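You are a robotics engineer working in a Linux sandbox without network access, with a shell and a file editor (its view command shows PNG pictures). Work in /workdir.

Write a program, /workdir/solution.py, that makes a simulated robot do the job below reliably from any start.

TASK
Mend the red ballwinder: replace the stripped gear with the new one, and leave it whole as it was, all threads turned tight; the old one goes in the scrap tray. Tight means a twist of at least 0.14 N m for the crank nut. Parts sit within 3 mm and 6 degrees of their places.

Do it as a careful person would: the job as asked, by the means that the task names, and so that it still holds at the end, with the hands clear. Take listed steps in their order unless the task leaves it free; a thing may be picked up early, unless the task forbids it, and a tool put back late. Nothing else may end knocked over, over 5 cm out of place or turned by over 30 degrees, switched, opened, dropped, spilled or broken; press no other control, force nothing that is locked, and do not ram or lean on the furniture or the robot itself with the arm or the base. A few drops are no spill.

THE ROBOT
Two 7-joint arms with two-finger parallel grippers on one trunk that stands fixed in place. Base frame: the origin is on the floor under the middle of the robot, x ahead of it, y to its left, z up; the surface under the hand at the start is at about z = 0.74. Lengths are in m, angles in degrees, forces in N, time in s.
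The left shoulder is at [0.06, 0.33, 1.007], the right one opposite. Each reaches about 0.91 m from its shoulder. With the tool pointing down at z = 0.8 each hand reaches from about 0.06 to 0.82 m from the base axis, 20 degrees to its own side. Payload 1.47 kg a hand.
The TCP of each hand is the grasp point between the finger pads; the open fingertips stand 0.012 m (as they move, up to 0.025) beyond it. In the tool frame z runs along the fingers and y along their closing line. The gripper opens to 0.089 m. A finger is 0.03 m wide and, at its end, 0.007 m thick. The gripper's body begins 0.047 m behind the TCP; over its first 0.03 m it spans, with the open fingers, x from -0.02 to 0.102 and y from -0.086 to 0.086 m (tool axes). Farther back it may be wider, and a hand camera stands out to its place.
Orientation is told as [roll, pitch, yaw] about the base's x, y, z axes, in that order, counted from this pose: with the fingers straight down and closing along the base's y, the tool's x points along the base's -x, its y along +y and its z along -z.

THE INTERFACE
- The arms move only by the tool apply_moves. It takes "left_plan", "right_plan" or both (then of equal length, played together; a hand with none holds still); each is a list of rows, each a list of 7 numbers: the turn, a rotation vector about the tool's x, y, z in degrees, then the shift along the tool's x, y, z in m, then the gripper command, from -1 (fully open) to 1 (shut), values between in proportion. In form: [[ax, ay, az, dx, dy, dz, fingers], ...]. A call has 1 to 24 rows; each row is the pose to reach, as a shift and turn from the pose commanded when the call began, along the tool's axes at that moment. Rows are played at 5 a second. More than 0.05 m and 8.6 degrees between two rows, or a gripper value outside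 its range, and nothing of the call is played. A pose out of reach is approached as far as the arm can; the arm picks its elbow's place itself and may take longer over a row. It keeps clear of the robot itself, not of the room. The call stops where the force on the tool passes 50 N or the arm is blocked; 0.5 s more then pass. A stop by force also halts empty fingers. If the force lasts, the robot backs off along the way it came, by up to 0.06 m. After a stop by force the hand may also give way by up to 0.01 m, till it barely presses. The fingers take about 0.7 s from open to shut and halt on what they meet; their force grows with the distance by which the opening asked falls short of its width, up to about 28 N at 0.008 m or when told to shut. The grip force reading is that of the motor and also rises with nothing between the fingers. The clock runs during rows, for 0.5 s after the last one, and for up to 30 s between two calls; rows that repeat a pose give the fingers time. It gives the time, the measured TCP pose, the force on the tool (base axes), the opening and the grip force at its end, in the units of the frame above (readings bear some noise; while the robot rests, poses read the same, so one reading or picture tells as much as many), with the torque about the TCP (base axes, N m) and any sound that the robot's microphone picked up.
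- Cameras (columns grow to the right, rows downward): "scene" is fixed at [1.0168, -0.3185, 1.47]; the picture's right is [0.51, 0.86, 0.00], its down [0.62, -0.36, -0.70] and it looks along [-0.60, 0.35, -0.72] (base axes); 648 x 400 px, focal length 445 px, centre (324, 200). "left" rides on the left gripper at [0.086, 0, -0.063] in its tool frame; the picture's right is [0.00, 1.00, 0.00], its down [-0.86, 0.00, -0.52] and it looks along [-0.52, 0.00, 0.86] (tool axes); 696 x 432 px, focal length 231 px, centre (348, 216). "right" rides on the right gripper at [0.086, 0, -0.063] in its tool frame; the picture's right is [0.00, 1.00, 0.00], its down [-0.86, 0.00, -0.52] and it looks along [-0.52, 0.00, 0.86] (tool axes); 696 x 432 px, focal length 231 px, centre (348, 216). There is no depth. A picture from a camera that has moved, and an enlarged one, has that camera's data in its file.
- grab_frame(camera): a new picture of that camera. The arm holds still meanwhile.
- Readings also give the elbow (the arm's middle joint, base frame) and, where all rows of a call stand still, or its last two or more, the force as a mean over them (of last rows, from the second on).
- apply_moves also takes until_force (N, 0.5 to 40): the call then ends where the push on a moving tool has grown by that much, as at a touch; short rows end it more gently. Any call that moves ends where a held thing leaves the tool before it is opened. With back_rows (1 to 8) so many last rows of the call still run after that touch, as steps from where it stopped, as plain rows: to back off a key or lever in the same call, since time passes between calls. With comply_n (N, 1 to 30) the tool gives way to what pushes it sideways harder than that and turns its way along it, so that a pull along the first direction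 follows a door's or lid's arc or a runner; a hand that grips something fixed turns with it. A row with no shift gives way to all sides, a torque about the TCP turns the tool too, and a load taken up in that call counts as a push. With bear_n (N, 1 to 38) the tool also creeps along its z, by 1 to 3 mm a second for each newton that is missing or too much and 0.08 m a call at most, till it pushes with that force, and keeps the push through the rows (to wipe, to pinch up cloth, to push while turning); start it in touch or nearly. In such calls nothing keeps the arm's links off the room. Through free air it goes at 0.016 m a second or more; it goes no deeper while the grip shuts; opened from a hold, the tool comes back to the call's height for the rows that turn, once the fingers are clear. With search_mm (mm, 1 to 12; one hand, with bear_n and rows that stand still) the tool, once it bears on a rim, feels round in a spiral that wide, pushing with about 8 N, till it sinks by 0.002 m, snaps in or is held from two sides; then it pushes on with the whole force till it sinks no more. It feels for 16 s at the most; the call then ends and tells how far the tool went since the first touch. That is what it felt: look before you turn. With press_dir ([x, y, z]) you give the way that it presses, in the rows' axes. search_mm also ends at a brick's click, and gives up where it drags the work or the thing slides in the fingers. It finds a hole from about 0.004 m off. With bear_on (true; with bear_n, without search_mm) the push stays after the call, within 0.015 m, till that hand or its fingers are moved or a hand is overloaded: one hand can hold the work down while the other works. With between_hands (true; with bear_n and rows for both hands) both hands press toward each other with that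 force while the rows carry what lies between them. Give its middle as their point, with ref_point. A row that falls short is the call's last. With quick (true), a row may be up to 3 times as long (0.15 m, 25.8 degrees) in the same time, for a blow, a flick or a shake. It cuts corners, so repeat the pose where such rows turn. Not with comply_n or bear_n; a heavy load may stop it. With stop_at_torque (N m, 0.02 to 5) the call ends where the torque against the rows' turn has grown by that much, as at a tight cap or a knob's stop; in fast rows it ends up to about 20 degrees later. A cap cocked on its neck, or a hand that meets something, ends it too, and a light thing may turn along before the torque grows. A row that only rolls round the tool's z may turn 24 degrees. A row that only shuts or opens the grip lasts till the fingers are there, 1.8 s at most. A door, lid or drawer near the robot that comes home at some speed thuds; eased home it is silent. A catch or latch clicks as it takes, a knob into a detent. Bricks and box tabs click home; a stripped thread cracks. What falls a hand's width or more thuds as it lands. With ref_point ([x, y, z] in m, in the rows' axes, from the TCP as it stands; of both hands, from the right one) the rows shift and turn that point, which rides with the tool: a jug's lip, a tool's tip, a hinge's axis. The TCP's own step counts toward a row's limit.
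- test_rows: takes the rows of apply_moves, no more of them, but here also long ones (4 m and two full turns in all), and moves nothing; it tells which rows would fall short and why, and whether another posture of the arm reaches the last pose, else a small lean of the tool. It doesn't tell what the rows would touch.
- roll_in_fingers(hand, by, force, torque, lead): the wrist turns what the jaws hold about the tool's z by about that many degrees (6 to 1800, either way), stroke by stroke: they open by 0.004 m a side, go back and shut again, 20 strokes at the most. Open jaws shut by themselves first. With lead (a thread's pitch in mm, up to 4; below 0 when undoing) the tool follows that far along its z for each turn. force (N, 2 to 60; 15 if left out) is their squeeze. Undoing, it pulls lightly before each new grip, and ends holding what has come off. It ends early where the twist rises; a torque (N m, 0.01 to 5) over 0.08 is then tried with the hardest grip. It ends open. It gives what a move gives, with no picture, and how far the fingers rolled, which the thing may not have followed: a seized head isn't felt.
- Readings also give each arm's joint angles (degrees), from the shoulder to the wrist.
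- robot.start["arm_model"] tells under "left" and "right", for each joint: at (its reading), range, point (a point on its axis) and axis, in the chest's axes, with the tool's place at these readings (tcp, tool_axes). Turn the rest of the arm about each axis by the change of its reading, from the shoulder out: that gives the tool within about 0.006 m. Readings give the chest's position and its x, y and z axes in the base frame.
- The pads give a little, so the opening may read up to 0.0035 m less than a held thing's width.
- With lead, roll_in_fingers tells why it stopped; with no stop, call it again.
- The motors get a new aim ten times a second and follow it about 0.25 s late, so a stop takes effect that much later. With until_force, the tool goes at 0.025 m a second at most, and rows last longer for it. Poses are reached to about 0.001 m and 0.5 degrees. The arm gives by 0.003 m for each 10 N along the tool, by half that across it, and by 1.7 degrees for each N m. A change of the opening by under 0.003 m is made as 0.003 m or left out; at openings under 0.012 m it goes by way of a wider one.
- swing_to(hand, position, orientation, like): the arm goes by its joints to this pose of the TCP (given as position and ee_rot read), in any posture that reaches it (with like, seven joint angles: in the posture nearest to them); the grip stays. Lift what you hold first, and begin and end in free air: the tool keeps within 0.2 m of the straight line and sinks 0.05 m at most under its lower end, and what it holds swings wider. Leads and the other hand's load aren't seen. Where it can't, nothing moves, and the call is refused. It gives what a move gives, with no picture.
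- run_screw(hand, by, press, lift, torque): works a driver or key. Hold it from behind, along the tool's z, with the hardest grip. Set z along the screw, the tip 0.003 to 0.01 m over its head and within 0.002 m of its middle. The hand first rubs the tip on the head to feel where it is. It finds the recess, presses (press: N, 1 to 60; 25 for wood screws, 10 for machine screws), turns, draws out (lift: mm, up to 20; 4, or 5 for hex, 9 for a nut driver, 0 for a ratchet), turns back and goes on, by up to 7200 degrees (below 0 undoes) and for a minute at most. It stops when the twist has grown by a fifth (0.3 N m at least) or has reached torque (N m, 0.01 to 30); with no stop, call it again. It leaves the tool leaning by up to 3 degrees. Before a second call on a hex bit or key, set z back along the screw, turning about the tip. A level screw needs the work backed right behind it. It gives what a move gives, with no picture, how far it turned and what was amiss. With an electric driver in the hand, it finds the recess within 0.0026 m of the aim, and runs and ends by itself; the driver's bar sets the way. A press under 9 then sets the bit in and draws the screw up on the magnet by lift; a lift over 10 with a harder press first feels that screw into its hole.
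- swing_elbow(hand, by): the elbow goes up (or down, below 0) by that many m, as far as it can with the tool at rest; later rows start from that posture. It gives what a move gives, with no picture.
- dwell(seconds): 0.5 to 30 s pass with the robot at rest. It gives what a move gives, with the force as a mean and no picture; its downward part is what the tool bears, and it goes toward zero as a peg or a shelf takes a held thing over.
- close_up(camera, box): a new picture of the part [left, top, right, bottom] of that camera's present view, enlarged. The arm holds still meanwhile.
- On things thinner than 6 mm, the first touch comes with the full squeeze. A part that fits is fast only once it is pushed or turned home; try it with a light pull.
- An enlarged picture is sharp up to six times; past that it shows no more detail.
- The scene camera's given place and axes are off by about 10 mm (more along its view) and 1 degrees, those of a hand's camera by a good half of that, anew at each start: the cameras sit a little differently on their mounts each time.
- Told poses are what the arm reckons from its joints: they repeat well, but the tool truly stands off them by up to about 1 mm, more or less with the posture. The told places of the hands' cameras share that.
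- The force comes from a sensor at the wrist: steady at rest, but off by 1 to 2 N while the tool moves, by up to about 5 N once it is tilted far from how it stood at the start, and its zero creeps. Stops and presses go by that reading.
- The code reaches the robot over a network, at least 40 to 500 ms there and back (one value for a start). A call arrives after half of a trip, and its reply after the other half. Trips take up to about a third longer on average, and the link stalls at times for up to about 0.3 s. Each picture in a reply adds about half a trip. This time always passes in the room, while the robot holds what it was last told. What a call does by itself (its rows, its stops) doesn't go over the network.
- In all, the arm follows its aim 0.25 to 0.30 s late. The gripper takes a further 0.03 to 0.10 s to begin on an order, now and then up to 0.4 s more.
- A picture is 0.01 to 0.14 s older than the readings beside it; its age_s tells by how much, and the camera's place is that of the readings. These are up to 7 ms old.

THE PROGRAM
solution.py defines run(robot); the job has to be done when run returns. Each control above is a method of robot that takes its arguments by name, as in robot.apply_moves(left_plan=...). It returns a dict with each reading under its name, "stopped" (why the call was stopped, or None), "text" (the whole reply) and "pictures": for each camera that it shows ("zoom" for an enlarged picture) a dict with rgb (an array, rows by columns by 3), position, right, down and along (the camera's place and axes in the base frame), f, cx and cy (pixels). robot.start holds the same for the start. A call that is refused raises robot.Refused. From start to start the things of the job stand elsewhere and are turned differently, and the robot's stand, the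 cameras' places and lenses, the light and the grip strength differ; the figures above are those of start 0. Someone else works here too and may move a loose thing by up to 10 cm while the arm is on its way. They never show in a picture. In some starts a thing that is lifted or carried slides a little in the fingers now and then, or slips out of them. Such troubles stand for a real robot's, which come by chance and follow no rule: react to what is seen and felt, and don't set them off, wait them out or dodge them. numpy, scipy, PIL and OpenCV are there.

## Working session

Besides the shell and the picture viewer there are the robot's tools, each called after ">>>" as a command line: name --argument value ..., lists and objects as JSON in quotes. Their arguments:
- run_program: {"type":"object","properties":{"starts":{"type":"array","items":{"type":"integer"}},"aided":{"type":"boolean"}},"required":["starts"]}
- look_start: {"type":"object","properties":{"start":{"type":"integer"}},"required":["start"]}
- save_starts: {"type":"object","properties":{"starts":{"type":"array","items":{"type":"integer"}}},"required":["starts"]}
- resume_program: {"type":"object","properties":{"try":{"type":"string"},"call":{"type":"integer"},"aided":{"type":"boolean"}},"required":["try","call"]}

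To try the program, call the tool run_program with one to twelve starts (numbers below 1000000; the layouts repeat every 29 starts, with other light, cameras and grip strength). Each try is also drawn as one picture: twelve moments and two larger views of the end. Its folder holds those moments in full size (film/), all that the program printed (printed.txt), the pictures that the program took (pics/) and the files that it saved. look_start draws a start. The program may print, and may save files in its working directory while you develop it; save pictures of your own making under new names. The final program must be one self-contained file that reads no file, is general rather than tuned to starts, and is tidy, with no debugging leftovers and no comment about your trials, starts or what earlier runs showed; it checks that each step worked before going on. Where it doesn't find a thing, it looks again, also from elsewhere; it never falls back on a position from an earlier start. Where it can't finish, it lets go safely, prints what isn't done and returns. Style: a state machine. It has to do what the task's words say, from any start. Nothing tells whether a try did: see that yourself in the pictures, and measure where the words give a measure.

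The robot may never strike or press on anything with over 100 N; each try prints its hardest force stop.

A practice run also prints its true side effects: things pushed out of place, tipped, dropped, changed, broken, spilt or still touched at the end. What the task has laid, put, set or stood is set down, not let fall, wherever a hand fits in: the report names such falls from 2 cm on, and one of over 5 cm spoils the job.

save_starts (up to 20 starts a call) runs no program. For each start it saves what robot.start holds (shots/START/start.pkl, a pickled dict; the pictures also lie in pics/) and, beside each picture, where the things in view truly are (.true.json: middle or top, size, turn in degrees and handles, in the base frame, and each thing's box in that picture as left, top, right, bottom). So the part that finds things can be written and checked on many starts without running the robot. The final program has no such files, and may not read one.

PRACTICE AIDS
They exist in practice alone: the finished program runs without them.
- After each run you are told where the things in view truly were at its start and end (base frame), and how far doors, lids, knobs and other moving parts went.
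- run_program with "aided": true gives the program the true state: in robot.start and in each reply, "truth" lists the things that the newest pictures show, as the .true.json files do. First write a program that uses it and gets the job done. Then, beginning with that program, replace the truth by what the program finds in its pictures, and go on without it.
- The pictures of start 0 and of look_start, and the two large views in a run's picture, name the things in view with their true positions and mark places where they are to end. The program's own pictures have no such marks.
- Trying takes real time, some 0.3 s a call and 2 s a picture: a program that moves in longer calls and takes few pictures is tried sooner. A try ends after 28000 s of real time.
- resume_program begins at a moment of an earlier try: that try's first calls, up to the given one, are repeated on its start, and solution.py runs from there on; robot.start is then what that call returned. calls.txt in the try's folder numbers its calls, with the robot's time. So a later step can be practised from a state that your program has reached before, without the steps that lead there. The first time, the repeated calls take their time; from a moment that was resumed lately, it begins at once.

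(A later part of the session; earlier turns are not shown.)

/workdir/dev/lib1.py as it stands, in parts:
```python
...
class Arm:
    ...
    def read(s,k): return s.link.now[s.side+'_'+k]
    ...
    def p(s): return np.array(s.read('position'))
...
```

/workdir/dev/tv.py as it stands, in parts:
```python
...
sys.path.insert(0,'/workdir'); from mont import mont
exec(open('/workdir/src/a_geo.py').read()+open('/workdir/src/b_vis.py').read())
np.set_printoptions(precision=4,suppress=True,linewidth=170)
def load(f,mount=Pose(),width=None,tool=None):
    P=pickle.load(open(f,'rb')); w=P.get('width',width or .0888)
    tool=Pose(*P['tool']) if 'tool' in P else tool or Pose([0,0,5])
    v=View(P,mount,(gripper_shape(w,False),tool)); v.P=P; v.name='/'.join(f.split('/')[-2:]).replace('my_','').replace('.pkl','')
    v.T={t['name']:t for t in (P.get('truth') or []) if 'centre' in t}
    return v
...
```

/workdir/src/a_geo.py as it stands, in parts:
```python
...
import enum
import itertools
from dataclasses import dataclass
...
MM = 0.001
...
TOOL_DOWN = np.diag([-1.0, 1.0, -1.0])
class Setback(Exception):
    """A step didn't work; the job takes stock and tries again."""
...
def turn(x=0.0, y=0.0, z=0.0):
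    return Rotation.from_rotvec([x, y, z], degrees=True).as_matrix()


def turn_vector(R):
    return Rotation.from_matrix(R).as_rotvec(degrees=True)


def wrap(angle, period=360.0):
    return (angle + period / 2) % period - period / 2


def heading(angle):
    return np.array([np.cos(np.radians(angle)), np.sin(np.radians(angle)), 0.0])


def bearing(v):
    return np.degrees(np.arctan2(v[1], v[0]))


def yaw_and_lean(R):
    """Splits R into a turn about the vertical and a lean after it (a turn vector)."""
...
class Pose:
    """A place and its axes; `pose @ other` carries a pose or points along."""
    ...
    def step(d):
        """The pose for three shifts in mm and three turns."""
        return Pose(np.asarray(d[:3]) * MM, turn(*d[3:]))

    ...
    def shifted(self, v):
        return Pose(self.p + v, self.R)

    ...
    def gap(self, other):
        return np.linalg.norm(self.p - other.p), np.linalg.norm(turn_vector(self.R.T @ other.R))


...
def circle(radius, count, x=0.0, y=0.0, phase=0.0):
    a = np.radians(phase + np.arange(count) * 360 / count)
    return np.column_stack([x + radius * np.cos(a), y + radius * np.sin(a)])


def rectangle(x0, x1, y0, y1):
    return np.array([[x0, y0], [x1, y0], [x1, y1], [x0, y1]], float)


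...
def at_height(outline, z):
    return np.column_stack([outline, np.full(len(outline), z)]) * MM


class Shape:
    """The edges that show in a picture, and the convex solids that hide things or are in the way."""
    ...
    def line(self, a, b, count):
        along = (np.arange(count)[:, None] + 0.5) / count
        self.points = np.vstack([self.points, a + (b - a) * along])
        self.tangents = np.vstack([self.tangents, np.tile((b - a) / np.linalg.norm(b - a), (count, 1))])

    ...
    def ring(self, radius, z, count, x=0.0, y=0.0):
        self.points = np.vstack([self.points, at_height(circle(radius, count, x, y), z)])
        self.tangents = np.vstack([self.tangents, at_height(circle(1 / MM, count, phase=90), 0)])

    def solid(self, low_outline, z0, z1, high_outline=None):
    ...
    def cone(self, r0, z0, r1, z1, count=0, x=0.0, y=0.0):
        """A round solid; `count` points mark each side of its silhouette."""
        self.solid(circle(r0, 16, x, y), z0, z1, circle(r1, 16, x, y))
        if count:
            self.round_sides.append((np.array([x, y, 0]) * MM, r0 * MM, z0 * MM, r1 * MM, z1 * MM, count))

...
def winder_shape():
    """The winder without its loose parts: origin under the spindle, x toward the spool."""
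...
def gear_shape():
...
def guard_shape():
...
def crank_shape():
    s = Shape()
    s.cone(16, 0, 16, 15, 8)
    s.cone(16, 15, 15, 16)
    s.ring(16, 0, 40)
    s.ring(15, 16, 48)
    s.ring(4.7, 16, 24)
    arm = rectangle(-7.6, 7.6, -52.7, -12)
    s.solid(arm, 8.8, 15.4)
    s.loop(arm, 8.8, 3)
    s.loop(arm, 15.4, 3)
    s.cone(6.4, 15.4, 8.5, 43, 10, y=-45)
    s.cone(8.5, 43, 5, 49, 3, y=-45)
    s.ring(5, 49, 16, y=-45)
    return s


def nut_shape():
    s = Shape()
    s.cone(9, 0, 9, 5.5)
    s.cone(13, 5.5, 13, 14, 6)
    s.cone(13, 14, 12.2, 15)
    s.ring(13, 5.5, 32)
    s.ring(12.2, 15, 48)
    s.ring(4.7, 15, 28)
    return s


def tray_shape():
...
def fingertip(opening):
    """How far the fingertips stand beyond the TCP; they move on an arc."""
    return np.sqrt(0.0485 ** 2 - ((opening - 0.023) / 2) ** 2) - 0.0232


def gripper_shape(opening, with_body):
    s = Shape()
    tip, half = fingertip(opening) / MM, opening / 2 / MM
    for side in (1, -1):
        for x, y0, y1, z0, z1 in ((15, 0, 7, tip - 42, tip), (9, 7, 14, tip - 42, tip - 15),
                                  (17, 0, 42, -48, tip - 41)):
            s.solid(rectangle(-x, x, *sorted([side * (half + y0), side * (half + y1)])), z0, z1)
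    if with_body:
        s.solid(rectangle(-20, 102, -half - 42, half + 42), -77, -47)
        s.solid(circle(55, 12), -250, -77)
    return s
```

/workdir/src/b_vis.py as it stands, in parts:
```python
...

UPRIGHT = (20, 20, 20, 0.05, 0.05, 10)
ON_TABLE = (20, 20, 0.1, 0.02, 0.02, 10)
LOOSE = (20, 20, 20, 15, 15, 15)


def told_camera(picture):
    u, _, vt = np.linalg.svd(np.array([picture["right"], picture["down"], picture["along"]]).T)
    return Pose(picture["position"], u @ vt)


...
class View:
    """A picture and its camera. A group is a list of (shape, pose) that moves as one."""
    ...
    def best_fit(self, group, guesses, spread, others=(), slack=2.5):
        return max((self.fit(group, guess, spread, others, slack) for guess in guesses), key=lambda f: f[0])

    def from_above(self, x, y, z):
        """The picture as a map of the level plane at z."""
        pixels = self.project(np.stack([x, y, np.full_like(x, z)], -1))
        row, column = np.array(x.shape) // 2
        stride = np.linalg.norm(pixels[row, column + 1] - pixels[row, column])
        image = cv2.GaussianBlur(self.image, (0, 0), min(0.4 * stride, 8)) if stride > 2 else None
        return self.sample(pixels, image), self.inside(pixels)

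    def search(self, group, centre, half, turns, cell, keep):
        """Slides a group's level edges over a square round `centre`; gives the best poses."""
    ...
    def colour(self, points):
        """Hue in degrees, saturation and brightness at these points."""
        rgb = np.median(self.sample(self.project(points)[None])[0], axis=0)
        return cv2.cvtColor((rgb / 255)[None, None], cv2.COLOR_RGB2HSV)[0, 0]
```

View /tmp/m.png

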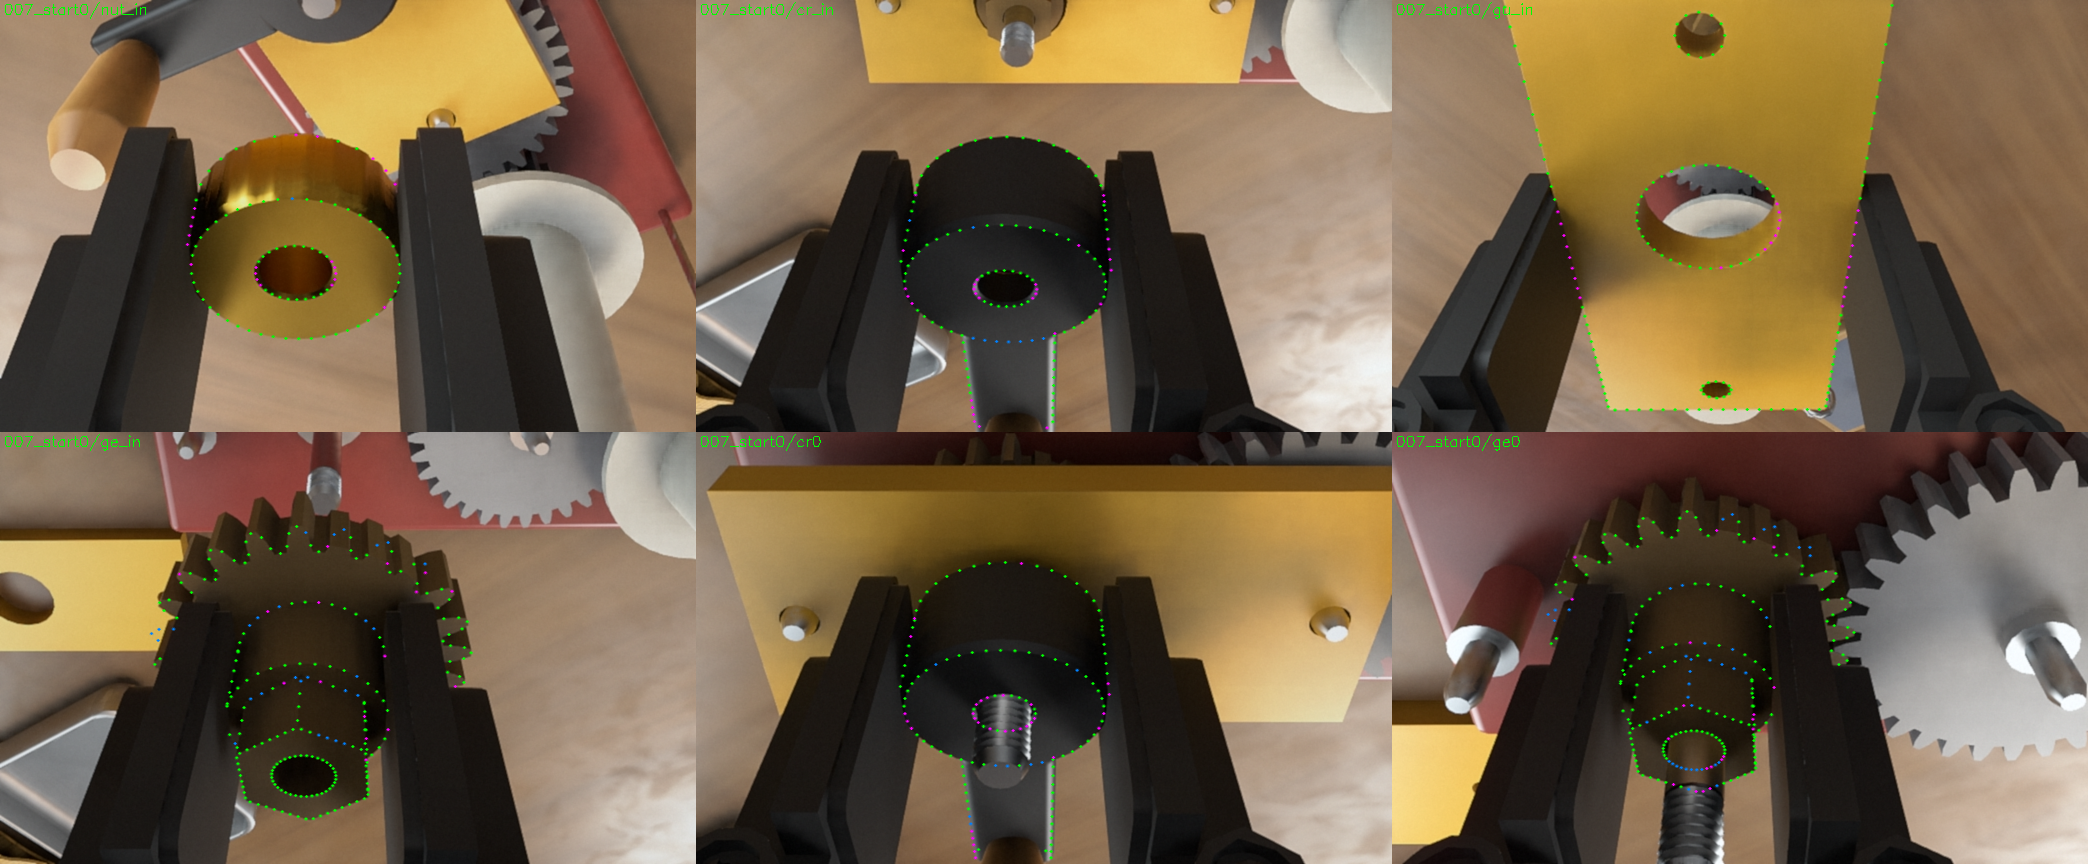

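```bash
cd /workdir && cat dev/e3.py | head -40; cut -c1-420 runs/006_start0/printed.txt | head -30; echo; cut -c1-330 runs/009_start0/printed.txt | tail -22; grep -h -o "stop .*" runs/00[789]*/printed.txt | sort | uniq -c; tail -5 runs/009_start0/calls.txt | cut -c1-300
```

```text
def run(robot):
    b=Bot(robot)
    T=truth(robot.start)
    nut=np.array(T['crank nut']['centre']); yaw=T['crank nut']['yaw']
    b.move('left',[0.35,0.35,1.05])
    h='right'
    R=ori(yaw-90)
    b.move(h,[nut[0],nut[1],0.88],R,w=0.036)
    b.move(h,[nut[0],nut[1],0.8075+tip(0.026)],R,step=0.01); b.show(h,'at')
    snap(b,h,nut,'n0',0.03)
    for i in range(10):
        r=b.call('roll_in_fingers',hand=h,by=-240,force=25,lead=-1.5,torque=0.5); b.show(h,'roll'); print(extra(r)); 
        if i==0: print(r['text'],r.keys())
        r2=robot.grab_frame(camera=h); tr(r2,'crank nut','ballwinder base','ballwinder crank')
        snap(b,h,nut,f'n{i+1}',0.03)
        if r[h+'_gripper_width']<0.028: break
at t 5.8 p [0.5471, -0.0816, 0.8332] r [0.2, 0.0, -35.1] F [0.1, 0.1, 0.0] T [0.0, 0.02, 0.01] w 0.036 gf 0.1 q [159.1, -37.6, -124.4, 106.9, -37.5, 55.7, -93.3] stop None
roll t 27.1 p [0.547, -0.0816, 0.8341] r [0.3, -0.1, 25.1] F [0.3, -0.2, -0.3] T [0.04, 0.04, 0.0] w 0.0392 gf 0.1 q [147.9, -57.4, -103.4, 104.5, -59.8, 70.8, -141.8] stop None
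fingers rolled: -240.0 | strokes: 2
time_s: 27.1
left_position: [0.3501, 0.3496, 1.0499]
left_ee_rot: [0.0, 0.0, 0.1]
left_wrist_force: [0.4, 0.2, -0.1]
left_mean force: [0.38, 0.19, -0.16]
left_wrist_torque: [-0.04, 0.06, 0.0]
left_gripper_width: 0.0888
left_grasp_force: 0.0
left_joint angles: [36.5, -43.9, -27.8, 135.1, -19.0, 85.5, -162.8]
left_elbow: [-0.062, 0.4509, 1.2499]
right_position: [0.547, -0.0816, 0.8341]
right_ee_rot: [0.3, -0.1, 25.1]
right_wrist_force: [0.3, -0.2, -0.3]
right_mean force: [0.19, -0.08, -0.23]
right_wrist_torque: [0.04, 0.04, 0.0]
right_gripper_width: 0.0392
right_grasp_force: 0.1
right_joint angles: [147.9, -57.4, -103.4, 104.5, -59.8, 70.8, -141.8]
right_elbow: [0.3019, -0.4211, 1.1551]
chest position: [0.0002, -0.0, 1.0069]
chest axes: [[1.0, 0.0, 0.0], [0.0, 1.0, 0.0], [0.0, 0.0, 1.0]]
fingers rolled: -240.0
strokes: 2 dict_keys(['stopped', 'text', 'time_s', 'left_position', 'left_ee_rot', 'left_wrist_force', 'left_mean force', 'left_wrist_torque', 'left_gripper_width', 'left_grasp_force', 'left_joint angles', 'left_elbow', 'right_position', 'right_ee_rot', 'right_wrist_force', 'right_mean force', 'right_wrist_torque', 'right_gripper_width', 'right_grasp_force', 'right_joint angles', 'right_elbow', 'chest position', 'che
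       crank nut [0.547, -0.082, 0.811] -80.0 0 [0.803, 0.818]
       ballwinder base [0.572, -0.045, 0.798] 55.0 0 [0.74, 0.856]
       ballwinder crank [0.562, -0.093, 0.81] 55.0 3 [0.784, 0.837]
roll t 60.1 p [0.5468, -0.0817, 0.8348] r [-0.2, 0.4, -94.7] F [0.6, -0.1, -0.2] T [0.02, 0.08, 0.0] w 0.0384 gf 0.1 q [150.5, -49.7, -110.0, 105.2, -51.8, 64.8, -25.9] stop None

    
       crank nut [0.546, -0.081, 0.828] -140.0 0 [0.82, 0.835]
down t 469.7 p [0.5463, -0.0818, 0.8394] r [0.1, 0.1, -35.1] F [0.8, 0.1, 0.6] T [-0.05, 0.15, -0.02] w 0.0252 gf 28.0 q [146.0, -77.8, -87.5, 102.9, -77.5, 89.5, -75.8] stop stopped in row 7 (right hand): the force on the tool changed by as much as was asked; the commanded pose now lies on the row's line, as far along as the to
    stopped in row 7 (right hand): the force on the tool changed by as much as was asked; the commanded pose now lies on the row's line, as far along as the tool got
       crank nut [0.547, -0.082, 0.818] -140.0 0 [0.81, 0.825]
       ballwinder crank [0.563, -0.093, 0.787] 56.0 8 [0.757, 0.816]
roll t 511.2 p [0.5464, -0.0818, 0.8368] r [0.3, 0.7, 144.6] F [0.4, 0.3, 0.5] T [-0.03, 0.06, -0.01] w 0.0384 gf 0.0 q [151.6, -47.8, -111.4, 105.4, -50.8, 64.3, 94.8] stop None
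    fingers rolled: 720.0 | strokes: 5
       crank nut [0.547, -0.082, 0.815] -141.0 0 [0.808, 0.823]
       ballwinder base [0.572, -0.045, 0.798] 55.0 0 [0.74, 0.856]
       ballwinder crank [0.563, -0.093, 0.786] 57.0 8 [0.757, 0.816]
roll t 560.6 p [0.5466, -0.0814, 0.8336] r [1.0, 0.7, 144.7] F [0.3, 0.4, 0.5] T [-0.04, 0.04, 0.0] w 0.0384 gf 0.0 q [152.9, -47.5, -112.8, 104.7, -50.2, 64.5, 94.4] stop None
    fingers rolled: 720.0 | strokes: 5
       crank nut [0.546, -0.082, 0.813] -141.0 0 [0.805, 0.82]
       ballwinder base [0.572, -0.045, 0.798] 55.0 0 [0.74, 0.856]
       ballwinder crank [0.563, -0.093, 0.786] 57.0 8 [0.757, 0.816]
roll t 618.8 p [0.5465, -0.0816, 0.83] r [1.3, -0.3, -156.5] F [0.5, 0.0, 0.5] T [0.02, 0.07, 0.0] w 0.0384 gf 0.0 q [149.8, -55.2, -105.9, 104.3, -58.6, 70.1, 39.6] stop the twist at the wrist rose to the torque asked for
    fingers rolled: 678.0 | strokes: 6 | stopped: the twist at the wrist rose to the torque asked for
       crank nut [0.547, -0.082, 0.81] -141.0 0 [0.803, 0.818]
       ballwinder base [0.572, -0.045, 0.798] 55.0 0 [0.74, 0.856]
       ballwinder crank [0.563, -0.093, 0.786] 57.0 8 [0.757, 0.816]
end t 624.8 p [0.5068, -0.1382, 0.8849] r [0.3, -30.0, 54.7] F [0.4, 0.3, -0.1] T [-0.03, 0.1, -0.01] w 0.0 gf 20.7 q [106.3, -24.5, -90.1, 143.4, -16.8, 14.2, 152.0] stop None
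     74 stop None
      2 stop stopped in row 10 (right hand): the force on the tool changed by as much as was asked; the commanded pose now lies on the row's line, as far along as the tool got
      2 stop stopped in row 11 (right hand): the force on the tool changed by as much as was asked; the commanded pose now lies on the row's line, as far along as the tool got
      1 stop stopped in row 12 (left hand): the force on the tool changed by as much as was asked; the commanded pose now lies on the row's line, as far along as the tool got
      1 stop stopped in row 12 (right hand): the force on the tool changed by as much as was asked; the commanded pose now lies on the row's line, as far along as the tool got
      2 stop stopped in row 3 (right hand): the force on the tool changed by as much as was asked; the commanded pose now lies on the row's line, as far along as the tool got
      1 stop stopped in row 4 (right hand): the force on the tool changed by as much as was asked; the commanded pose now lies on the row's line, as far along as the tool got
      1 stop stopped in row 6 (left hand): the force on the tool changed by as much as was asked; the commanded pose now lies on the row's line, as far along as the tool got
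      2 stop stopped in row 7 (right hand): the force on the tool changed by as much as was asked; the commanded pose now lies on the row's line, as far along as the tool got
      1 stop the twist at the wrist rose to the torque asked for
237 619.0 s grab_frame
238 620.3 s apply_moves
239 624.8 s apply_moves
240 625.0 s grab_frame
241 625.3 s close_up
```

```bash
cd /workdir/src && python3 - <<'EOF'
s=open('a_geo.py').read()
i=s.index('def gripper_shape')
s=s[:i]+'''def hand_shape(opening, with_body):
    """The gripper in the hand's frame: z runs up the arm, x away from the camera."""
    s = Shape()
    tip, half = -fingertip(opening) / MM, opening / 2 / MM
    for side in (1, -1):
        for x, y0, y1, z0, z1 in ((15, 0, 7, tip, tip + 42), (9, 7, 14, tip + 15, tip + 42),
                                  (17, 0, 42, tip + 41, 48)):
            s.solid(rectangle(-x, x, *sorted([side * (half + y0), side * (half + y1)])), z0, z1)
    if with_body:
        s.solid(rectangle(-102, 20, -half - 42, half + 42), 47, 77)
        s.solid(circle(55, 12), 77, 250)
    return s
'''
s=s.replace("def hand_shape","@functools.lru_cache(maxsize=64)\ndef hand_shape").replace("import itertools","import functools\nimport itertools")
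s=s.replace("""    s.cone(9, 0, 9, 5.5)
    s.cone(13, 5.5, 13, 14, 6)""","""    s.cone(9, 0, 9, 5)
    s.cone(13, 5, 13, 14, 6)""").replace("s.ring(13, 5.5, 32)","s.ring(13, 5, 32)").replace("s.ring(4.7, 16, 24)","s.ring(4.5, 16, 24)")
open('a_geo.py','w').write(s)
s=open('b_vis.py').read()
s=s.replace('''UPRIGHT = (20, 20, 20, 0.05, 0.05, 10)
ON_TABLE = (20, 20, 0.1, 0.02, 0.02, 10)
LOOSE = (20, 20, 20, 15, 15, 15)
''','''# How freely a fit may shift (mm) and turn a thing, by axis.
UPRIGHT = (20, 20, 20, 0.01, 0.01, 10)
NEARLY_UPRIGHT = (20, 20, 20, 0.3, 0.3, 10)
LOOSE = (20, 20, 20, 15, 15, 15)
''')
open('b_vis.py','w').write(s)
EOF
cat > c_arm.py <<'EOF'


# ---------------------------------------------------------------- arms

FULL_OPENING = 0.0888
UPPER_ARM, FOREARM, WRIST_OFFSET, WRIST_TO_TCP = 0.2977, 0.3512, 0.076, 0.2468
UPPER_ARM_BEND, FOREARM_BEND = 10.16, 12.77
PICTURE = np.array([696, 432])


class Link:
    """The robot and its newest readings."""

    def __init__(self, robot):
        self.robot, self.readings = robot, robot.start

    def call(self, control, **arguments):
        try:
            reply = getattr(self.robot, control)(**arguments)
        except self.robot.Refused as refusal:
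            raise Setback(f"{control} was refused: {refusal}") from None
        if "left_position" in reply:
            self.readings = reply
        return reply


class Arm:
    """One arm. Its poses are those of the hand: level when the fingers point straight down."""

    def __init__(self, link, side):
        self.link, self.side, self.sign = link, side, 1 if side == "left" else -1
        start = link.readings
        chest = Pose(start["chest position"], np.array(start["chest axes"]).T)
        self.shoulder = chest @ [0.06, 0.33 * self.sign, 0]
        self.aim = self.pose
        self.fingers = -1.0
        picture = start["pictures"][side]
        self.focal, self.told_mount = picture["f"], self.pose.inverse @ told_camera(picture)
        self.mount = Pose()

    def reading(self, name):
        return self.link.readings[f"{self.side}_{name}"]

    @property
    def pose(self):
        return Pose(self.reading("position"), Rotation.from_euler("xyz", self.reading("ee_rot"), True).as_matrix())

    @property
    def opening(self):
        return float(self.reading("gripper_width"))

    def spare_reach(self, hand):
        x, y, z = (hand @ [0, 0, WRIST_TO_TCP] - self.shoulder) @ hand.R
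        return UPPER_ARM + FOREARM - np.hypot(np.hypot(x, y) - WRIST_OFFSET, z)

    def wrist_angle(self, hand):
        """How far the hand is rolled, 0 to 360; the wrist can't pass the ends."""
        return -bearing((hand @ [0, 0, WRIST_TO_TCP] - self.shoulder) @ hand.R) % 360

    def can_take(self, hand, spare=0.003):
        return self.spare_reach(hand) > spare and 12 < self.wrist_angle(hand) < 348

    def outward(self, point):
        return bearing(point - self.shoulder)

    def viewpoint(self, point, distance, wrist_angle):
        """A pose that points at `point`, leaning outward only as far as the reach asks."""
        outward = self.outward(point)
        for lean in range(0, 50, 3):
            R = turn(*(lean * heading(outward - 90))) @ turn(z=outward + wrist_angle)
            hand = Pose(point + distance * R[:, 2], R)
            if self.spare_reach(hand) > 0.015:
                return hand
        raise Setback(f"too far for the {self.side} hand to look at")

    def between(self, start, goal, step, turn_step=8.0):
        """Poses from start (left out) to goal, rolling the way that the wrist allows."""
        (yaw0, lean0), (yaw1, lean1) = yaw_and_lean(start.R), yaw_and_lean(goal.R)
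        roll = wrap(yaw1 - yaw0)
        if abs(roll) > 30:
            allowed = self.wrist_angle(goal) - self.wrist_angle(start) + self.outward(goal.p) - self.outward(start.p)
            roll = allowed + wrap(roll - allowed)
        count = np.ceil(max(np.linalg.norm(goal.p - start.p) / step,
                            np.hypot(roll, np.linalg.norm(lean1 - lean0)) / turn_step, 1))
        return [Pose(start.p + (goal.p - start.p) * f, turn(*(lean0 + (lean1 - lean0) * f)) @ turn(z=yaw0 + roll * f))
                for f in np.arange(1, count + 1) / count]

    def play(self, poses, **options):
        """Runs through poses; gives the reason if the robot stopped on the way."""
        for first in range(0, len(poses), 24):
            part = poses[first:first + 24]
            moves = [self.aim.inverse @ pose for pose in part]
            rows = [[*(TOOL_DOWN @ turn_vector(m.R)).tolist(), *(TOOL_DOWN @ m.p).tolist(), self.fingers]
                    for m in moves]
            stopped = self.link.call("apply_moves", **{f"{self.side}_plan": rows}, **options)["stopped"]
            shift, angle = self.pose.gap(part[-1])
            if not stopped and (shift > 0.008 or angle > 4):
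                stopped = "the hand fell short"
            self.aim = self.pose if stopped else part[-1]
            if stopped:
                return stopped
        return None

    def move(self, *goals, step=0.025):
        poses = [self.aim]
        for goal in goals:
            poses += self.between(poses[-1], goal, step)
        stopped = self.play(poses[1:])
        if stopped:
            raise Setback(f"the {self.side} hand was stopped: {stopped}")

    def feel(self, goal, force, step):
        """Goes toward goal; True if it touched something first."""
        return self.play(self.between(self.aim, goal, step), until_force=force) is not None

    def settle(self, goal):
        """Takes out what the joints' friction leaves of the way to goal."""
        for share in (0.8, 0.6, 0.5, 0.5):
            shift, angle = self.pose.gap(goal)
            if shift < 0.35 * MM and angle < 0.3:
                break
            now = self.pose
            self.play([Pose(self.aim.p + share * (goal.p - now.p),
                            turn(*(share * turn_vector(goal.R @ now.R.T))) @ self.aim.R)])
        self.aim = goal

    def set_opening(self, opening):
        self.fingers = float(np.clip(1 - 2 * opening / FULL_OPENING, -1, 1))
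        self.play([self.aim])

    def swing(self, position, yaw):
        """Goes to a level pose by the joints, with the elbow straight above the arm's line."""
        hand = Pose(position, turn(z=yaw))
        wrist = hand @ [0, 0, WRIST_TO_TCP] - self.shoulder
        out = np.hypot(*wrist[:2]) - WRIST_OFFSET
        a, b, d = UPPER_ARM, FOREARM, min(np.hypot(out, wrist[2]), UPPER_ARM + FOREARM - 1e-4)
        shoulder = np.degrees(np.arctan2(out, wrist[2]) - np.arccos((a * a + d * d - b * b) / (2 * a * d)))
        elbow = np.degrees(np.arccos((d * d - a * a - b * b) / (2 * a * b)))
        shoulder, elbow = shoulder - UPPER_ARM_BEND, elbow + UPPER_ARM_BEND + FOREARM_BEND
        joints = [-self.sign * self.outward(hand.p), shoulder, 0, elbow, 0, 180 - shoulder - elbow,
                  self.sign * (self.wrist_angle(hand) - 180)]
        stopped = self.link.call("swing_to", hand=self.side, position=hand.p.tolist(),
                                 orientation=[0, 0, float(wrap(yaw))], like=[float(q) for q in joints])["stopped"]
        self.aim = self.pose
        if stopped:
            raise Setback(f"the {self.side} arm was stopped: {stopped}")

    def roll(self, **arguments):
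        """Turns the thing between the fingers, stroke by stroke."""
        reply = self.link.call("roll_in_fingers", hand=self.side, **arguments)
        self.aim = self.pose
        return reply

    def view(self, point=None, radius=None):
        """The whole picture, or a close-up of the ball of `radius` round `point`."""
        fingers = hand_shape(round(self.opening, 3), False), self.pose
        if point is None:
            return View(self.link.call("grab_frame", camera=self.side)["pictures"][self.side], self.mount, fingers)
        seen = (self.pose @ self.told_mount @ self.mount).inverse @ point
        depth = max(seen[2], 0.02)
        half = PICTURE / PICTURE[1] * np.clip(self.focal * radius * np.linalg.norm(seen) / depth ** 2, 36, 216)
        middle = np.clip(PICTURE / 2 + self.focal * seen[:2] / depth, half, PICTURE - half)
        box = np.rint([*(middle - half), *(middle + half)]).astype(int).tolist()
        return View(self.link.call("close_up", camera=self.side, box=box)["pictures"]["zoom"], self.mount, fingers)
EOF
python3 - <<'EOF'
import pickle
d=pickle.load(open('/workdir/shots/0/start.pkl','rb')); print([k for k in d]); print({k:v for k,v in d['pictures']['left'].items() if k!='rgb'})
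EOF
grep -n "Refused" -r /workdir/runs/*/printed.txt | head -3
```

```text
['stopped', 'text', 'time_s', 'left_position', 'left_ee_rot', 'left_wrist_force', 'left_wrist_torque', 'left_gripper_width', 'left_grasp_force', 'left_joint angles', 'left_elbow', 'right_position', 'right_ee_rot', 'right_wrist_force', 'right_wrist_torque', 'right_gripper_width', 'right_grasp_force', 'right_joint angles', 'right_elbow', 'chest position', 'chest axes', 'pictures', 'arm_model']
{'position': array([0.2934, 0.0966, 1.1671]), 'right': array([-1.9e-03,  1.0e+00, -8.0e-04]), 'down': array([0.856 , 0.0021, 0.517 ]), 'along': array([ 5.17e-01,  3.00e-04, -8.56e-01]), 'f': 231.3, 'cx': 348.0, 'cy': 216.0, 'age_s': 0.067}
```

```bash
cd /workdir/src && cat > d_bench.py <<'EOF'


# ---------------------------------------------------------------- the things on the bench

def rests(height, yaw_step, yaw_range, lean=0.0):
    """Ways to lie: the origin's height over the table, and the turns to try there."""
    return height, [turn(z=yaw) @ turn(x=lean) for yaw in np.arange(0, yaw_range, yaw_step)]


def leaning_rests(height, lean, yaws):
    return height, [turn(*(lean * heading(way))) @ turn(z=yaw) for way in range(0, 360, 30) for yaw in yaws]


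@dataclass(frozen=True)
class Kind:
    shape: Shape
    middle: tuple           # of a ball that holds it
    radius: float
    rests: tuple
    spread: tuple = LOOSE
    lookalikes: tuple = ()  # yaws at which most of its edges fit as well
    seat: float = 0.0       # height on the winder
    seat_yaws: tuple = (0,)
    width: float = 0.0      # between the fingers
    tips: tuple = ()        # where the middle of the fingertips goes
    grip_yaws: tuple = ()


ANY_YAW = tuple(range(0, 360, 15))
GEAR = Kind(gear_shape(), (0, 0, 0.014), 0.03, (rests(0.005, 5, 15), leaning_rests(0.008, 18, (0, 5, 10))),
            lookalikes=(15, 30, 45), seat=0.023, seat_yaws=tuple(range(0, 360, 60)),
            width=0.024, tips=(0, 0, 0.0125), grip_yaws=ANY_YAW)
KINDS = {
    "winder": Kind(winder_shape(), (0.012, 0, 0.045), 0.06, (rests(0, 4, 360),), UPRIGHT),
    "tray": Kind(tray_shape(), (0, 0, 0.015), 0.065, (rests(0, 5, 90),), UPRIGHT),
    "old gear": GEAR,
    "new gear": GEAR,
    "guard": Kind(guard_shape(), (0.01, 0, 0.006), 0.06, (rests(0, 4, 360),),
                  seat=0.036, width=0.054, tips=(0.01, 0, 0.0012), grip_yaws=(0, 180)),
    "crank": Kind(crank_shape(), (0, -0.016, 0.018), 0.042, (rests(0.0037, 6, 360, 13.5),),
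                  seat=0.046, width=0.032, tips=(0, 0, 0.003), grip_yaws=(-90, 90)),
    "nut": Kind(nut_shape(), (0, 0, 0.009), 0.018, (rests(0, 360, 360),), (20, 20, 20, 15, 15, 0.001),
                seat=0.0628, seat_yaws=ANY_YAW, width=0.026, tips=(0, 0, 0.0047), grip_yaws=ANY_YAW),
}
FINISHED_STACK = ["new gear", "guard", "crank", "nut"]
TRAY_FLOOR = 0.004
THREAD_LENGTH = 0.0075
GOOD_MATCH = 0.5


def has_its_colour(view, name, pose):
    """Tells things from others of the same outline."""
    if name == "winder":
        hue, saturation, _ = view.colour(pose @ at_height(itertools_grid((-45, -20, 5), (-38, 38)), 20))
        other_side = view.colour(pose @ at_height(itertools_grid((-45, -20, 5), (38,)), 20))
        return any(abs(wrap(h)) < 22 and s > 0.2 for h, s, _ in ((hue, saturation, 0), other_side))
    if name == "tray":
        hue, saturation, _ = view.colour(pose @ at_height(circle(33, 16), 4))
        return saturation < 0.22 or not 190 < hue < 260
    if KINDS[name] is GEAR:
        return (view.colour(pose @ at_height(circle(17, 16), 10))[1] < 0.4) == (name == "new gear")
    return True


class Relief:
    """A map of the highest point at each place, with things grown by a margin."""

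    CELL, CORNER, SIZE = 0.002, np.array([0.0, -0.9]), np.array([600, 900])

    def __init__(self, things, margin):
        heights = np.full(self.SIZE[::-1], TABLE, np.float32)
        solids = [pose @ corners for shape, pose in things for corners, _, _ in shape.solids]
        for corners in sorted(solids, key=lambda c: c[:, 2].max()):
            cv2.fillConvexPoly(heights, cv2.convexHull(self.cells(corners)), float(corners[:, 2].max()))
        for shape, pose in things:
            np.maximum.at(heights, tuple(self.cells(pose @ shape.points).T[::-1]), (pose @ shape.points)[:, 2])
        across = 2 * round(margin / self.CELL) + 1
        self.heights = cv2.dilate(heights, cv2.getStructuringElement(cv2.MORPH_ELLIPSE, (across, across)))

    @classmethod
    def cells(cls, points):
        return np.clip(np.rint((points[:, :2] - cls.CORNER) / cls.CELL), 0, cls.SIZE - 1).astype(np.int32)

    def headroom(self, points):
        columns, rows = self.cells(points).T
        return (points[:, 2] - self.heights[rows, columns]).min()


class Bench:
    """Where everything was last seen. The stack lists what is on the spindle, lowest first."""

    def __init__(self):
        self.pose = {"winder": Pose()}
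        self.stack = ["old gear", "guard", "crank", "nut"]
        self.pose.update({name: self.seat(name) for name in self.stack})
        self.bare = np.zeros(Relief.SIZE[::-1], bool)

    def seat(self, name):
        return self.pose["winder"] @ Pose(KINDS[name].seat * UP)

    def off_seat(self, name):
        """A part's pose as seen from its seat."""
        return self.seat(name).inverse @ self.pose[name]

    def is_seated(self, name):
        off = self.off_seat(name)
        height = THREAD_LENGTH + 0.002 if name == "nut" else 0.003 if name == "crank" else 0.0015
        yaw = min(abs(wrap(off.yaw - allowed)) for allowed in KINDS[name].seat_yaws)
        return (np.hypot(*off.p[:2]) < 0.0025 and off.p[2] < height and off.tilt < (9 if name == "crank" else 4)
                and (name == "nut" or yaw < 12))

    def is_scrapped(self):
        if "old gear" in self.stack or not {"old gear", "tray"} <= set(self.pose):
            return False
        x, y, z = self.pose["tray"].inverse @ (self.pose["old gear"] @ GEAR.middle)
        return max(abs(x), abs(y)) < 0.03 and z < 0.033

    def members(self, name):
        return [name, *self.stack] if name == "winder" else [name]

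    def group(self, name):
        if name != "winder":
            return [(KINDS[name].shape, Pose())]
        return [(KINDS[n].shape, self.pose[name].inverse @ self.pose[n]) for n in self.members(name)]

    def things(self, without=()):
        return [(KINDS[name].shape, pose) for name, pose in self.pose.items() if name not in without]

    def note(self, name, pose):
        """Records where a thing is; the stack goes with the winder."""
        if name == "winder":
            motion = pose @ self.pose[name].inverse
            self.pose.update({n: motion @ self.pose[n] for n in self.stack})
        self.pose[name] = pose

    def note_bare_table(self, view):
        """Marks the places that look like the plain table top in this picture."""
        x, y = (np.indices(Relief.SIZE[::-1])[::-1].T * Relief.CELL + Relief.CORNER).T
        image, seen = view.from_above(x, y, TABLE)
        image = cv2.GaussianBlur(image, (0, 0), 1.5) + 10
        tint = image / image.sum(2, keepdims=True)
        near = seen & (np.hypot(x - self.pose["winder"].p[0], y - self.pose["winder"].p[1]) < 0.3)
        if near.any():
            rough = np.abs(np.log(image / cv2.GaussianBlur(image, (0, 0), 5))).max(2) > 0.1
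            self.bare |= seen & ~rough & (np.linalg.norm(tint - np.median(tint[near], 0), axis=2) < 0.06)

    def free_spots(self, name, near):
        """Places on the table with room for a part and the fingers, the best first."""
        room = KINDS[name].radius + 0.025
        taken = Relief(self.things(without=[name]), room).heights > TABLE + MM
        across = round(2 * room / Relief.CELL)
        clutter = 1 - cv2.blur(self.bare.astype(np.float32), (across, across))
        spots = np.array([(x, y, TABLE) for x in np.arange(0.36, 0.76, 0.02) for y in np.arange(-0.4, 0.41, 0.02)])
        columns, rows = Relief.cells(spots).T
        cost = np.linalg.norm((spots - near)[:, :2], axis=1) + 2 * clutter[rows, columns]
        return [spots[i] for i in np.argsort(cost) if not taken[rows[i], columns[i]]]
EOF
python3 - <<'EOF'
s=open('/workdir/src/d_bench.py').read()
old=s[s.index('        hue, saturation, _ = view.colour(pose @ at_height(itertools_grid'):s.index('    if name == "tray":')]
s=s.replace(old,'''        sides = [view.colour(pose @ at_height([(x, y) for x in (-45, -25, -5)], 20)) for y in (-38, 38)]
        return any(abs(wrap(hue)) < 22 and saturation > 0.2 for hue, saturation, _ in sides)
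''')
open('/workdir/src/d_bench.py','w').write(s)
EOF
cat > e_job.py <<'EOF'


# ---------------------------------------------------------------- hands and eyes at the bench

SURVEY_PLACES = ((0.50, 0.17), (0.55, 0.40), (0.40, 0.05), (0.62, 0.20))
SURVEY_HEIGHT = 1.02
SWING_HEIGHT = 0.96
SIDE_ROOM = 0.011
HOVER = 0.05


class Worker:
    """Moves the hands about the bench and finds things on it. One hand works at a time."""

    def __init__(self, robot):
        link = Link(robot)
        self.arms = [Arm(link, "left"), Arm(link, "right")]
        self.bench = Bench()
        self.arms_out = list(self.arms)
        self.arm = self.arms[0]
        self.part = None    # the name of the part in hand, or next to be taken
        self.held = None    # its pose in the hand's frame while it is held

    # -- moving

    def nearest_arms(self, point):
        return sorted(self.arms, key=lambda arm: np.linalg.norm(point - arm.shoulder))

    def withdraw(self, arm):
        """Takes a hand up and out of the way."""
        if arm.pose.p[2] < SWING_HEIGHT - 0.01:
            self.travel(arm, self.overhead(arm, arm.pose))
        place = arm.shoulder + [0.32, 0.03 * arm.sign, 0.07]
        arm.swing(place, arm.outward(place) + 50 * arm.sign)
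        self.arms_out.remove(arm)

    @staticmethod
    def overhead(arm, hand):
        """A level pose high over this one, drawn in as far as the reach asks."""
        place = np.array([*hand.p[:2], max(SWING_HEIGHT, hand.p[2])])
        while arm.spare_reach(Pose(place)) < 0.025:
            place -= 0.005 * heading(arm.outward(place))
        return Pose(place, turn(z=arm.outward(place) + np.clip(arm.wrist_angle(hand), 20, 340)))

    def go(self, arm, goal):
        """Makes this the working hand and takes it to goal."""
        for other in [a for a in self.arms_out if a is not arm]:
            self.withdraw(other)
        self.arm = arm
        if arm not in self.arms_out:
            self.arms_out.append(arm)
            above = self.overhead(arm, goal)
            arm.swing(above.p, above.yaw)
        self.travel(arm, goal)

    def travel(self, arm, goal):
        """Goes over everything on the bench: high with an empty hand, low with a part."""
        ground = Relief(self.bench.things(), 0.01)
        body = hand_shape(round(arm.opening, 3), True).surface
        if self.held:
            body = np.vstack([body, self.held @ KINDS[self.part].shape.surface])
        start, way = arm.aim, (goal.p - arm.aim.p) * [1, 1, 0]
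        floors = (0.0,) if np.linalg.norm(way) < 0.05 else (0.03,) if self.held else (0.125, 0.085, 0.035)
        for floor in floors:
            routes = [self.route(arm, start, goal, aside * heading(bearing(way) + 90), body, ground, TABLE + floor)
                      for aside in (0, 0.06, -0.06, 0.12, -0.12, 0.18, -0.18)]
            routes = [route for route in routes if route]
            if routes:
                return arm.move(*min(routes, key=self.route_cost), step=0.025 if self.held else 0.035)
        raise Setback(f"no clear way for the {arm.side} hand")

    @staticmethod
    def route_cost(route):
        steps = np.diff([pose.p for pose in route], axis=0)
        return np.linalg.norm(steps * [1, 1, 2], axis=1).sum()

    @staticmethod
    def route(arm, start, goal, aside, body, ground, floor):
        line = [start, *arm.between(start, goal, 0.022 if not aside.any() else 0.012)]
        bulge = np.sin(np.linspace(0, np.pi, len(line)))
        line = [pose.shifted(aside * k) for pose, k in zip(line, bulge)]
        lowest = []
        for pose in line:
            points = pose @ body
            lowest.append(pose.p[2] + max(0.004 - ground.headroom(points), floor - points[:, 2].min()))
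        lowest = np.maximum(lowest, min(start.p[2], goal.p[2]))
        padded = np.pad(lowest, 1, "edge")
        lowest = np.max([padded[:-2], lowest, padded[2:]], axis=0)
        heights = np.minimum(np.maximum.accumulate(lowest), np.maximum.accumulate(lowest[::-1])[::-1])
        path = [Pose([*pose.p[:2], z], pose.R) for pose, z in zip(line, heights)]
        if all(arm.spare_reach(pose) > 0 for pose in path[1:-1] + path[:1] * (len(path) > 2) + path[-1:]):
            return [path[0], *path, path[-1], goal] if len(path) > 2 else [*path, goal]
        return None

    # -- seeing

    def in_the_way(self, without):
        things = self.bench.things(without)
        return things + [(KINDS[self.part].shape, self.arm.pose @ self.held)] if self.held else things

    def recognise(self, view, name, near, half=0.015):
        """Fits a thing in a close-up, round the pose `near`; gives (match, pose)."""
        kind, group = KINDS[name], self.bench.group(name)
        others = self.in_the_way(self.bench.members(name))
        guesses = [near]
        for height, turns in kind.rests:
            guesses += view.search(group, np.array([*near.p[:2], TABLE + height]), half, turns, kind.radius / 35, 2)
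        match, pose = view.best_fit(group, guesses, kind.spread, others)
        if kind.lookalikes:
            twins = [pose @ Pose(R=turn(z=yaw)) for yaw in (0, *kind.lookalikes)]
            match, pose = view.best_fit(group, twins, kind.spread, others, 1.5)
        lowest = (pose @ kind.shape.surface)[:, 2].min() - TABLE
        plausible = abs(lowest) < 0.004 if kind.spread is UPRIGHT else -0.004 < lowest < 0.06
        return (match if plausible and has_its_colour(view, name, pose) else 0.0), pose

    def see(self, name):
        """Measures a thing from where the hand is; False if it isn't where it was."""
        name = "winder" if name in self.bench.stack else name
        kind, pose = KINDS[name], self.bench.pose[name]
        view = self.arm.view(pose @ kind.middle, kind.radius + 0.008)
        match, pose = self.recognise(view, name, pose)
        if match < GOOD_MATCH:
            return False
        self.bench.note(name, pose)
        return self.see_stack(view) if name == "winder" else True

    def see_stack(self, view):
        """Measures the winder's fixed parts, then each loose one that shows."""
        bench = self.bench
        _, pose = view.fit([(KINDS["winder"].shape, Pose())], bench.pose["winder"],
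                           (0.1, 0.1, 0.03, 0.01, 0.01, 0.1), self.in_the_way(["winder"]), 0.5)
        bench.pose["winder"] = pose
        for name in bench.stack[::-1][:2]:
            last, seat = bench.pose[name], bench.seat(name)
            guesses = [last, seat, last.shifted(0.002 * UP), last.shifted(-0.002 * UP)]
            if name == "crank":
                guesses += [seat @ Pose(R=turn(z=yaw)) @ Pose((0, 0.001, 0.0012), turn(x=6)) for yaw in (-4, 0, 4)]
            spread = KINDS[name].spread if name == bench.stack[-1] or name == "crank" else (0.1,) * 5 + (1,)
            match, pose = view.best_fit(bench.group(name), guesses, spread, self.in_the_way([name]), 1.5)
            if match > GOOD_MATCH - 0.1:
                bench.pose[name] = pose
            elif name == bench.stack[-1] and not self.held:
                return False
        return True

    def see_held(self):
        """Measures how the part lies in the fingers."""
        arm, kind = self.arm, KINDS[self.part]
        self.check_grip()
        hand = arm.pose
        view = arm.view(hand @ self.held @ kind.middle, kind.radius + 0.004)
        pivot = Pose(self.held @ kind.tips + 0.005 * UP)
        guesses = [hand @ pivot @ Pose.step([x, 0, z, 0, pitch, 0]) @ pivot.inverse @ self.held
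                   for x in (0, -3, 3) for z in (0, -3, -6) for pitch in (0, -7, 7, -14, 14)]
        match, pose = view.best_fit(self.bench.group(self.part), guesses, kind.spread)
        if match < GOOD_MATCH:
            raise Setback(f"can't make out the {self.part} in the hand")
        self.held = hand.inverse @ pose

    def check_grip(self):
        if self.arm.opening < KINDS[self.part].width - 0.008:
            raise Setback(f"the {self.part} slipped out of the fingers")

    def spot(self, name, around, half):
        """Searches the whole picture for a thing, and checks the likeliest places in close-ups."""
        kind, group, view = KINDS[name], self.bench.group(name), self.arm.view()
        guesses = []
        for height, turns in kind.rests:
            guesses += view.search(group, np.array([*around[:2], TABLE + height]), half, turns, kind.radius / 22, 6)
        fits = sorted((view.fit(group, guess, kind.spread, slack=4) for guess in guesses), key=lambda f: -f[0])
        tried = []
        for match, pose in fits:
            if len(tried) == 3 or match < 0.35:
                break
            if has_its_colour(view, name, pose) and all(np.linalg.norm(pose.p - p) > 0.02 for p in tried):
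                tried.append(pose.p)
                match, pose = self.recognise(self.arm.view(pose @ kind.middle, kind.radius + 0.015), name, pose)
                if match > GOOD_MATCH:
                    self.bench.note(name, pose)
                    return True
        return False

    def find(self, name, near=None):
        """Looks for a thing round `near`, then over the whole table from several places."""
        lookouts = []
        if near is not None:
            arm = self.arm if self.held else self.nearest_arms(near)[0]
            angle = np.clip(arm.wrist_angle(arm.pose), 40, 320)
            lookouts += [(arm, arm.viewpoint(np.array([*near[:2], TABLE]), 0.23, a), near, 0.17)
                         for a in (angle, angle + (130 if angle < 180 else -130))]
        for (x, y), arm in itertools.product(SURVEY_PLACES, [self.arm] if self.held else self.arms):
            place = np.array([x, y * arm.sign, SURVEY_HEIGHT])
            hand = Pose(place, turn(z=arm.outward(place) + 180 - 150 * arm.sign))
            lookouts.append((arm, hand, place + [0.1, 0, 0], 0.3))
        for arm, hand, around, half in lookouts:
            self.go(arm, hand)
            if self.spot(name, around, half):
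                return
        raise Setback(f"can't find the {name}")
EOF
```

```text
(no output)
```

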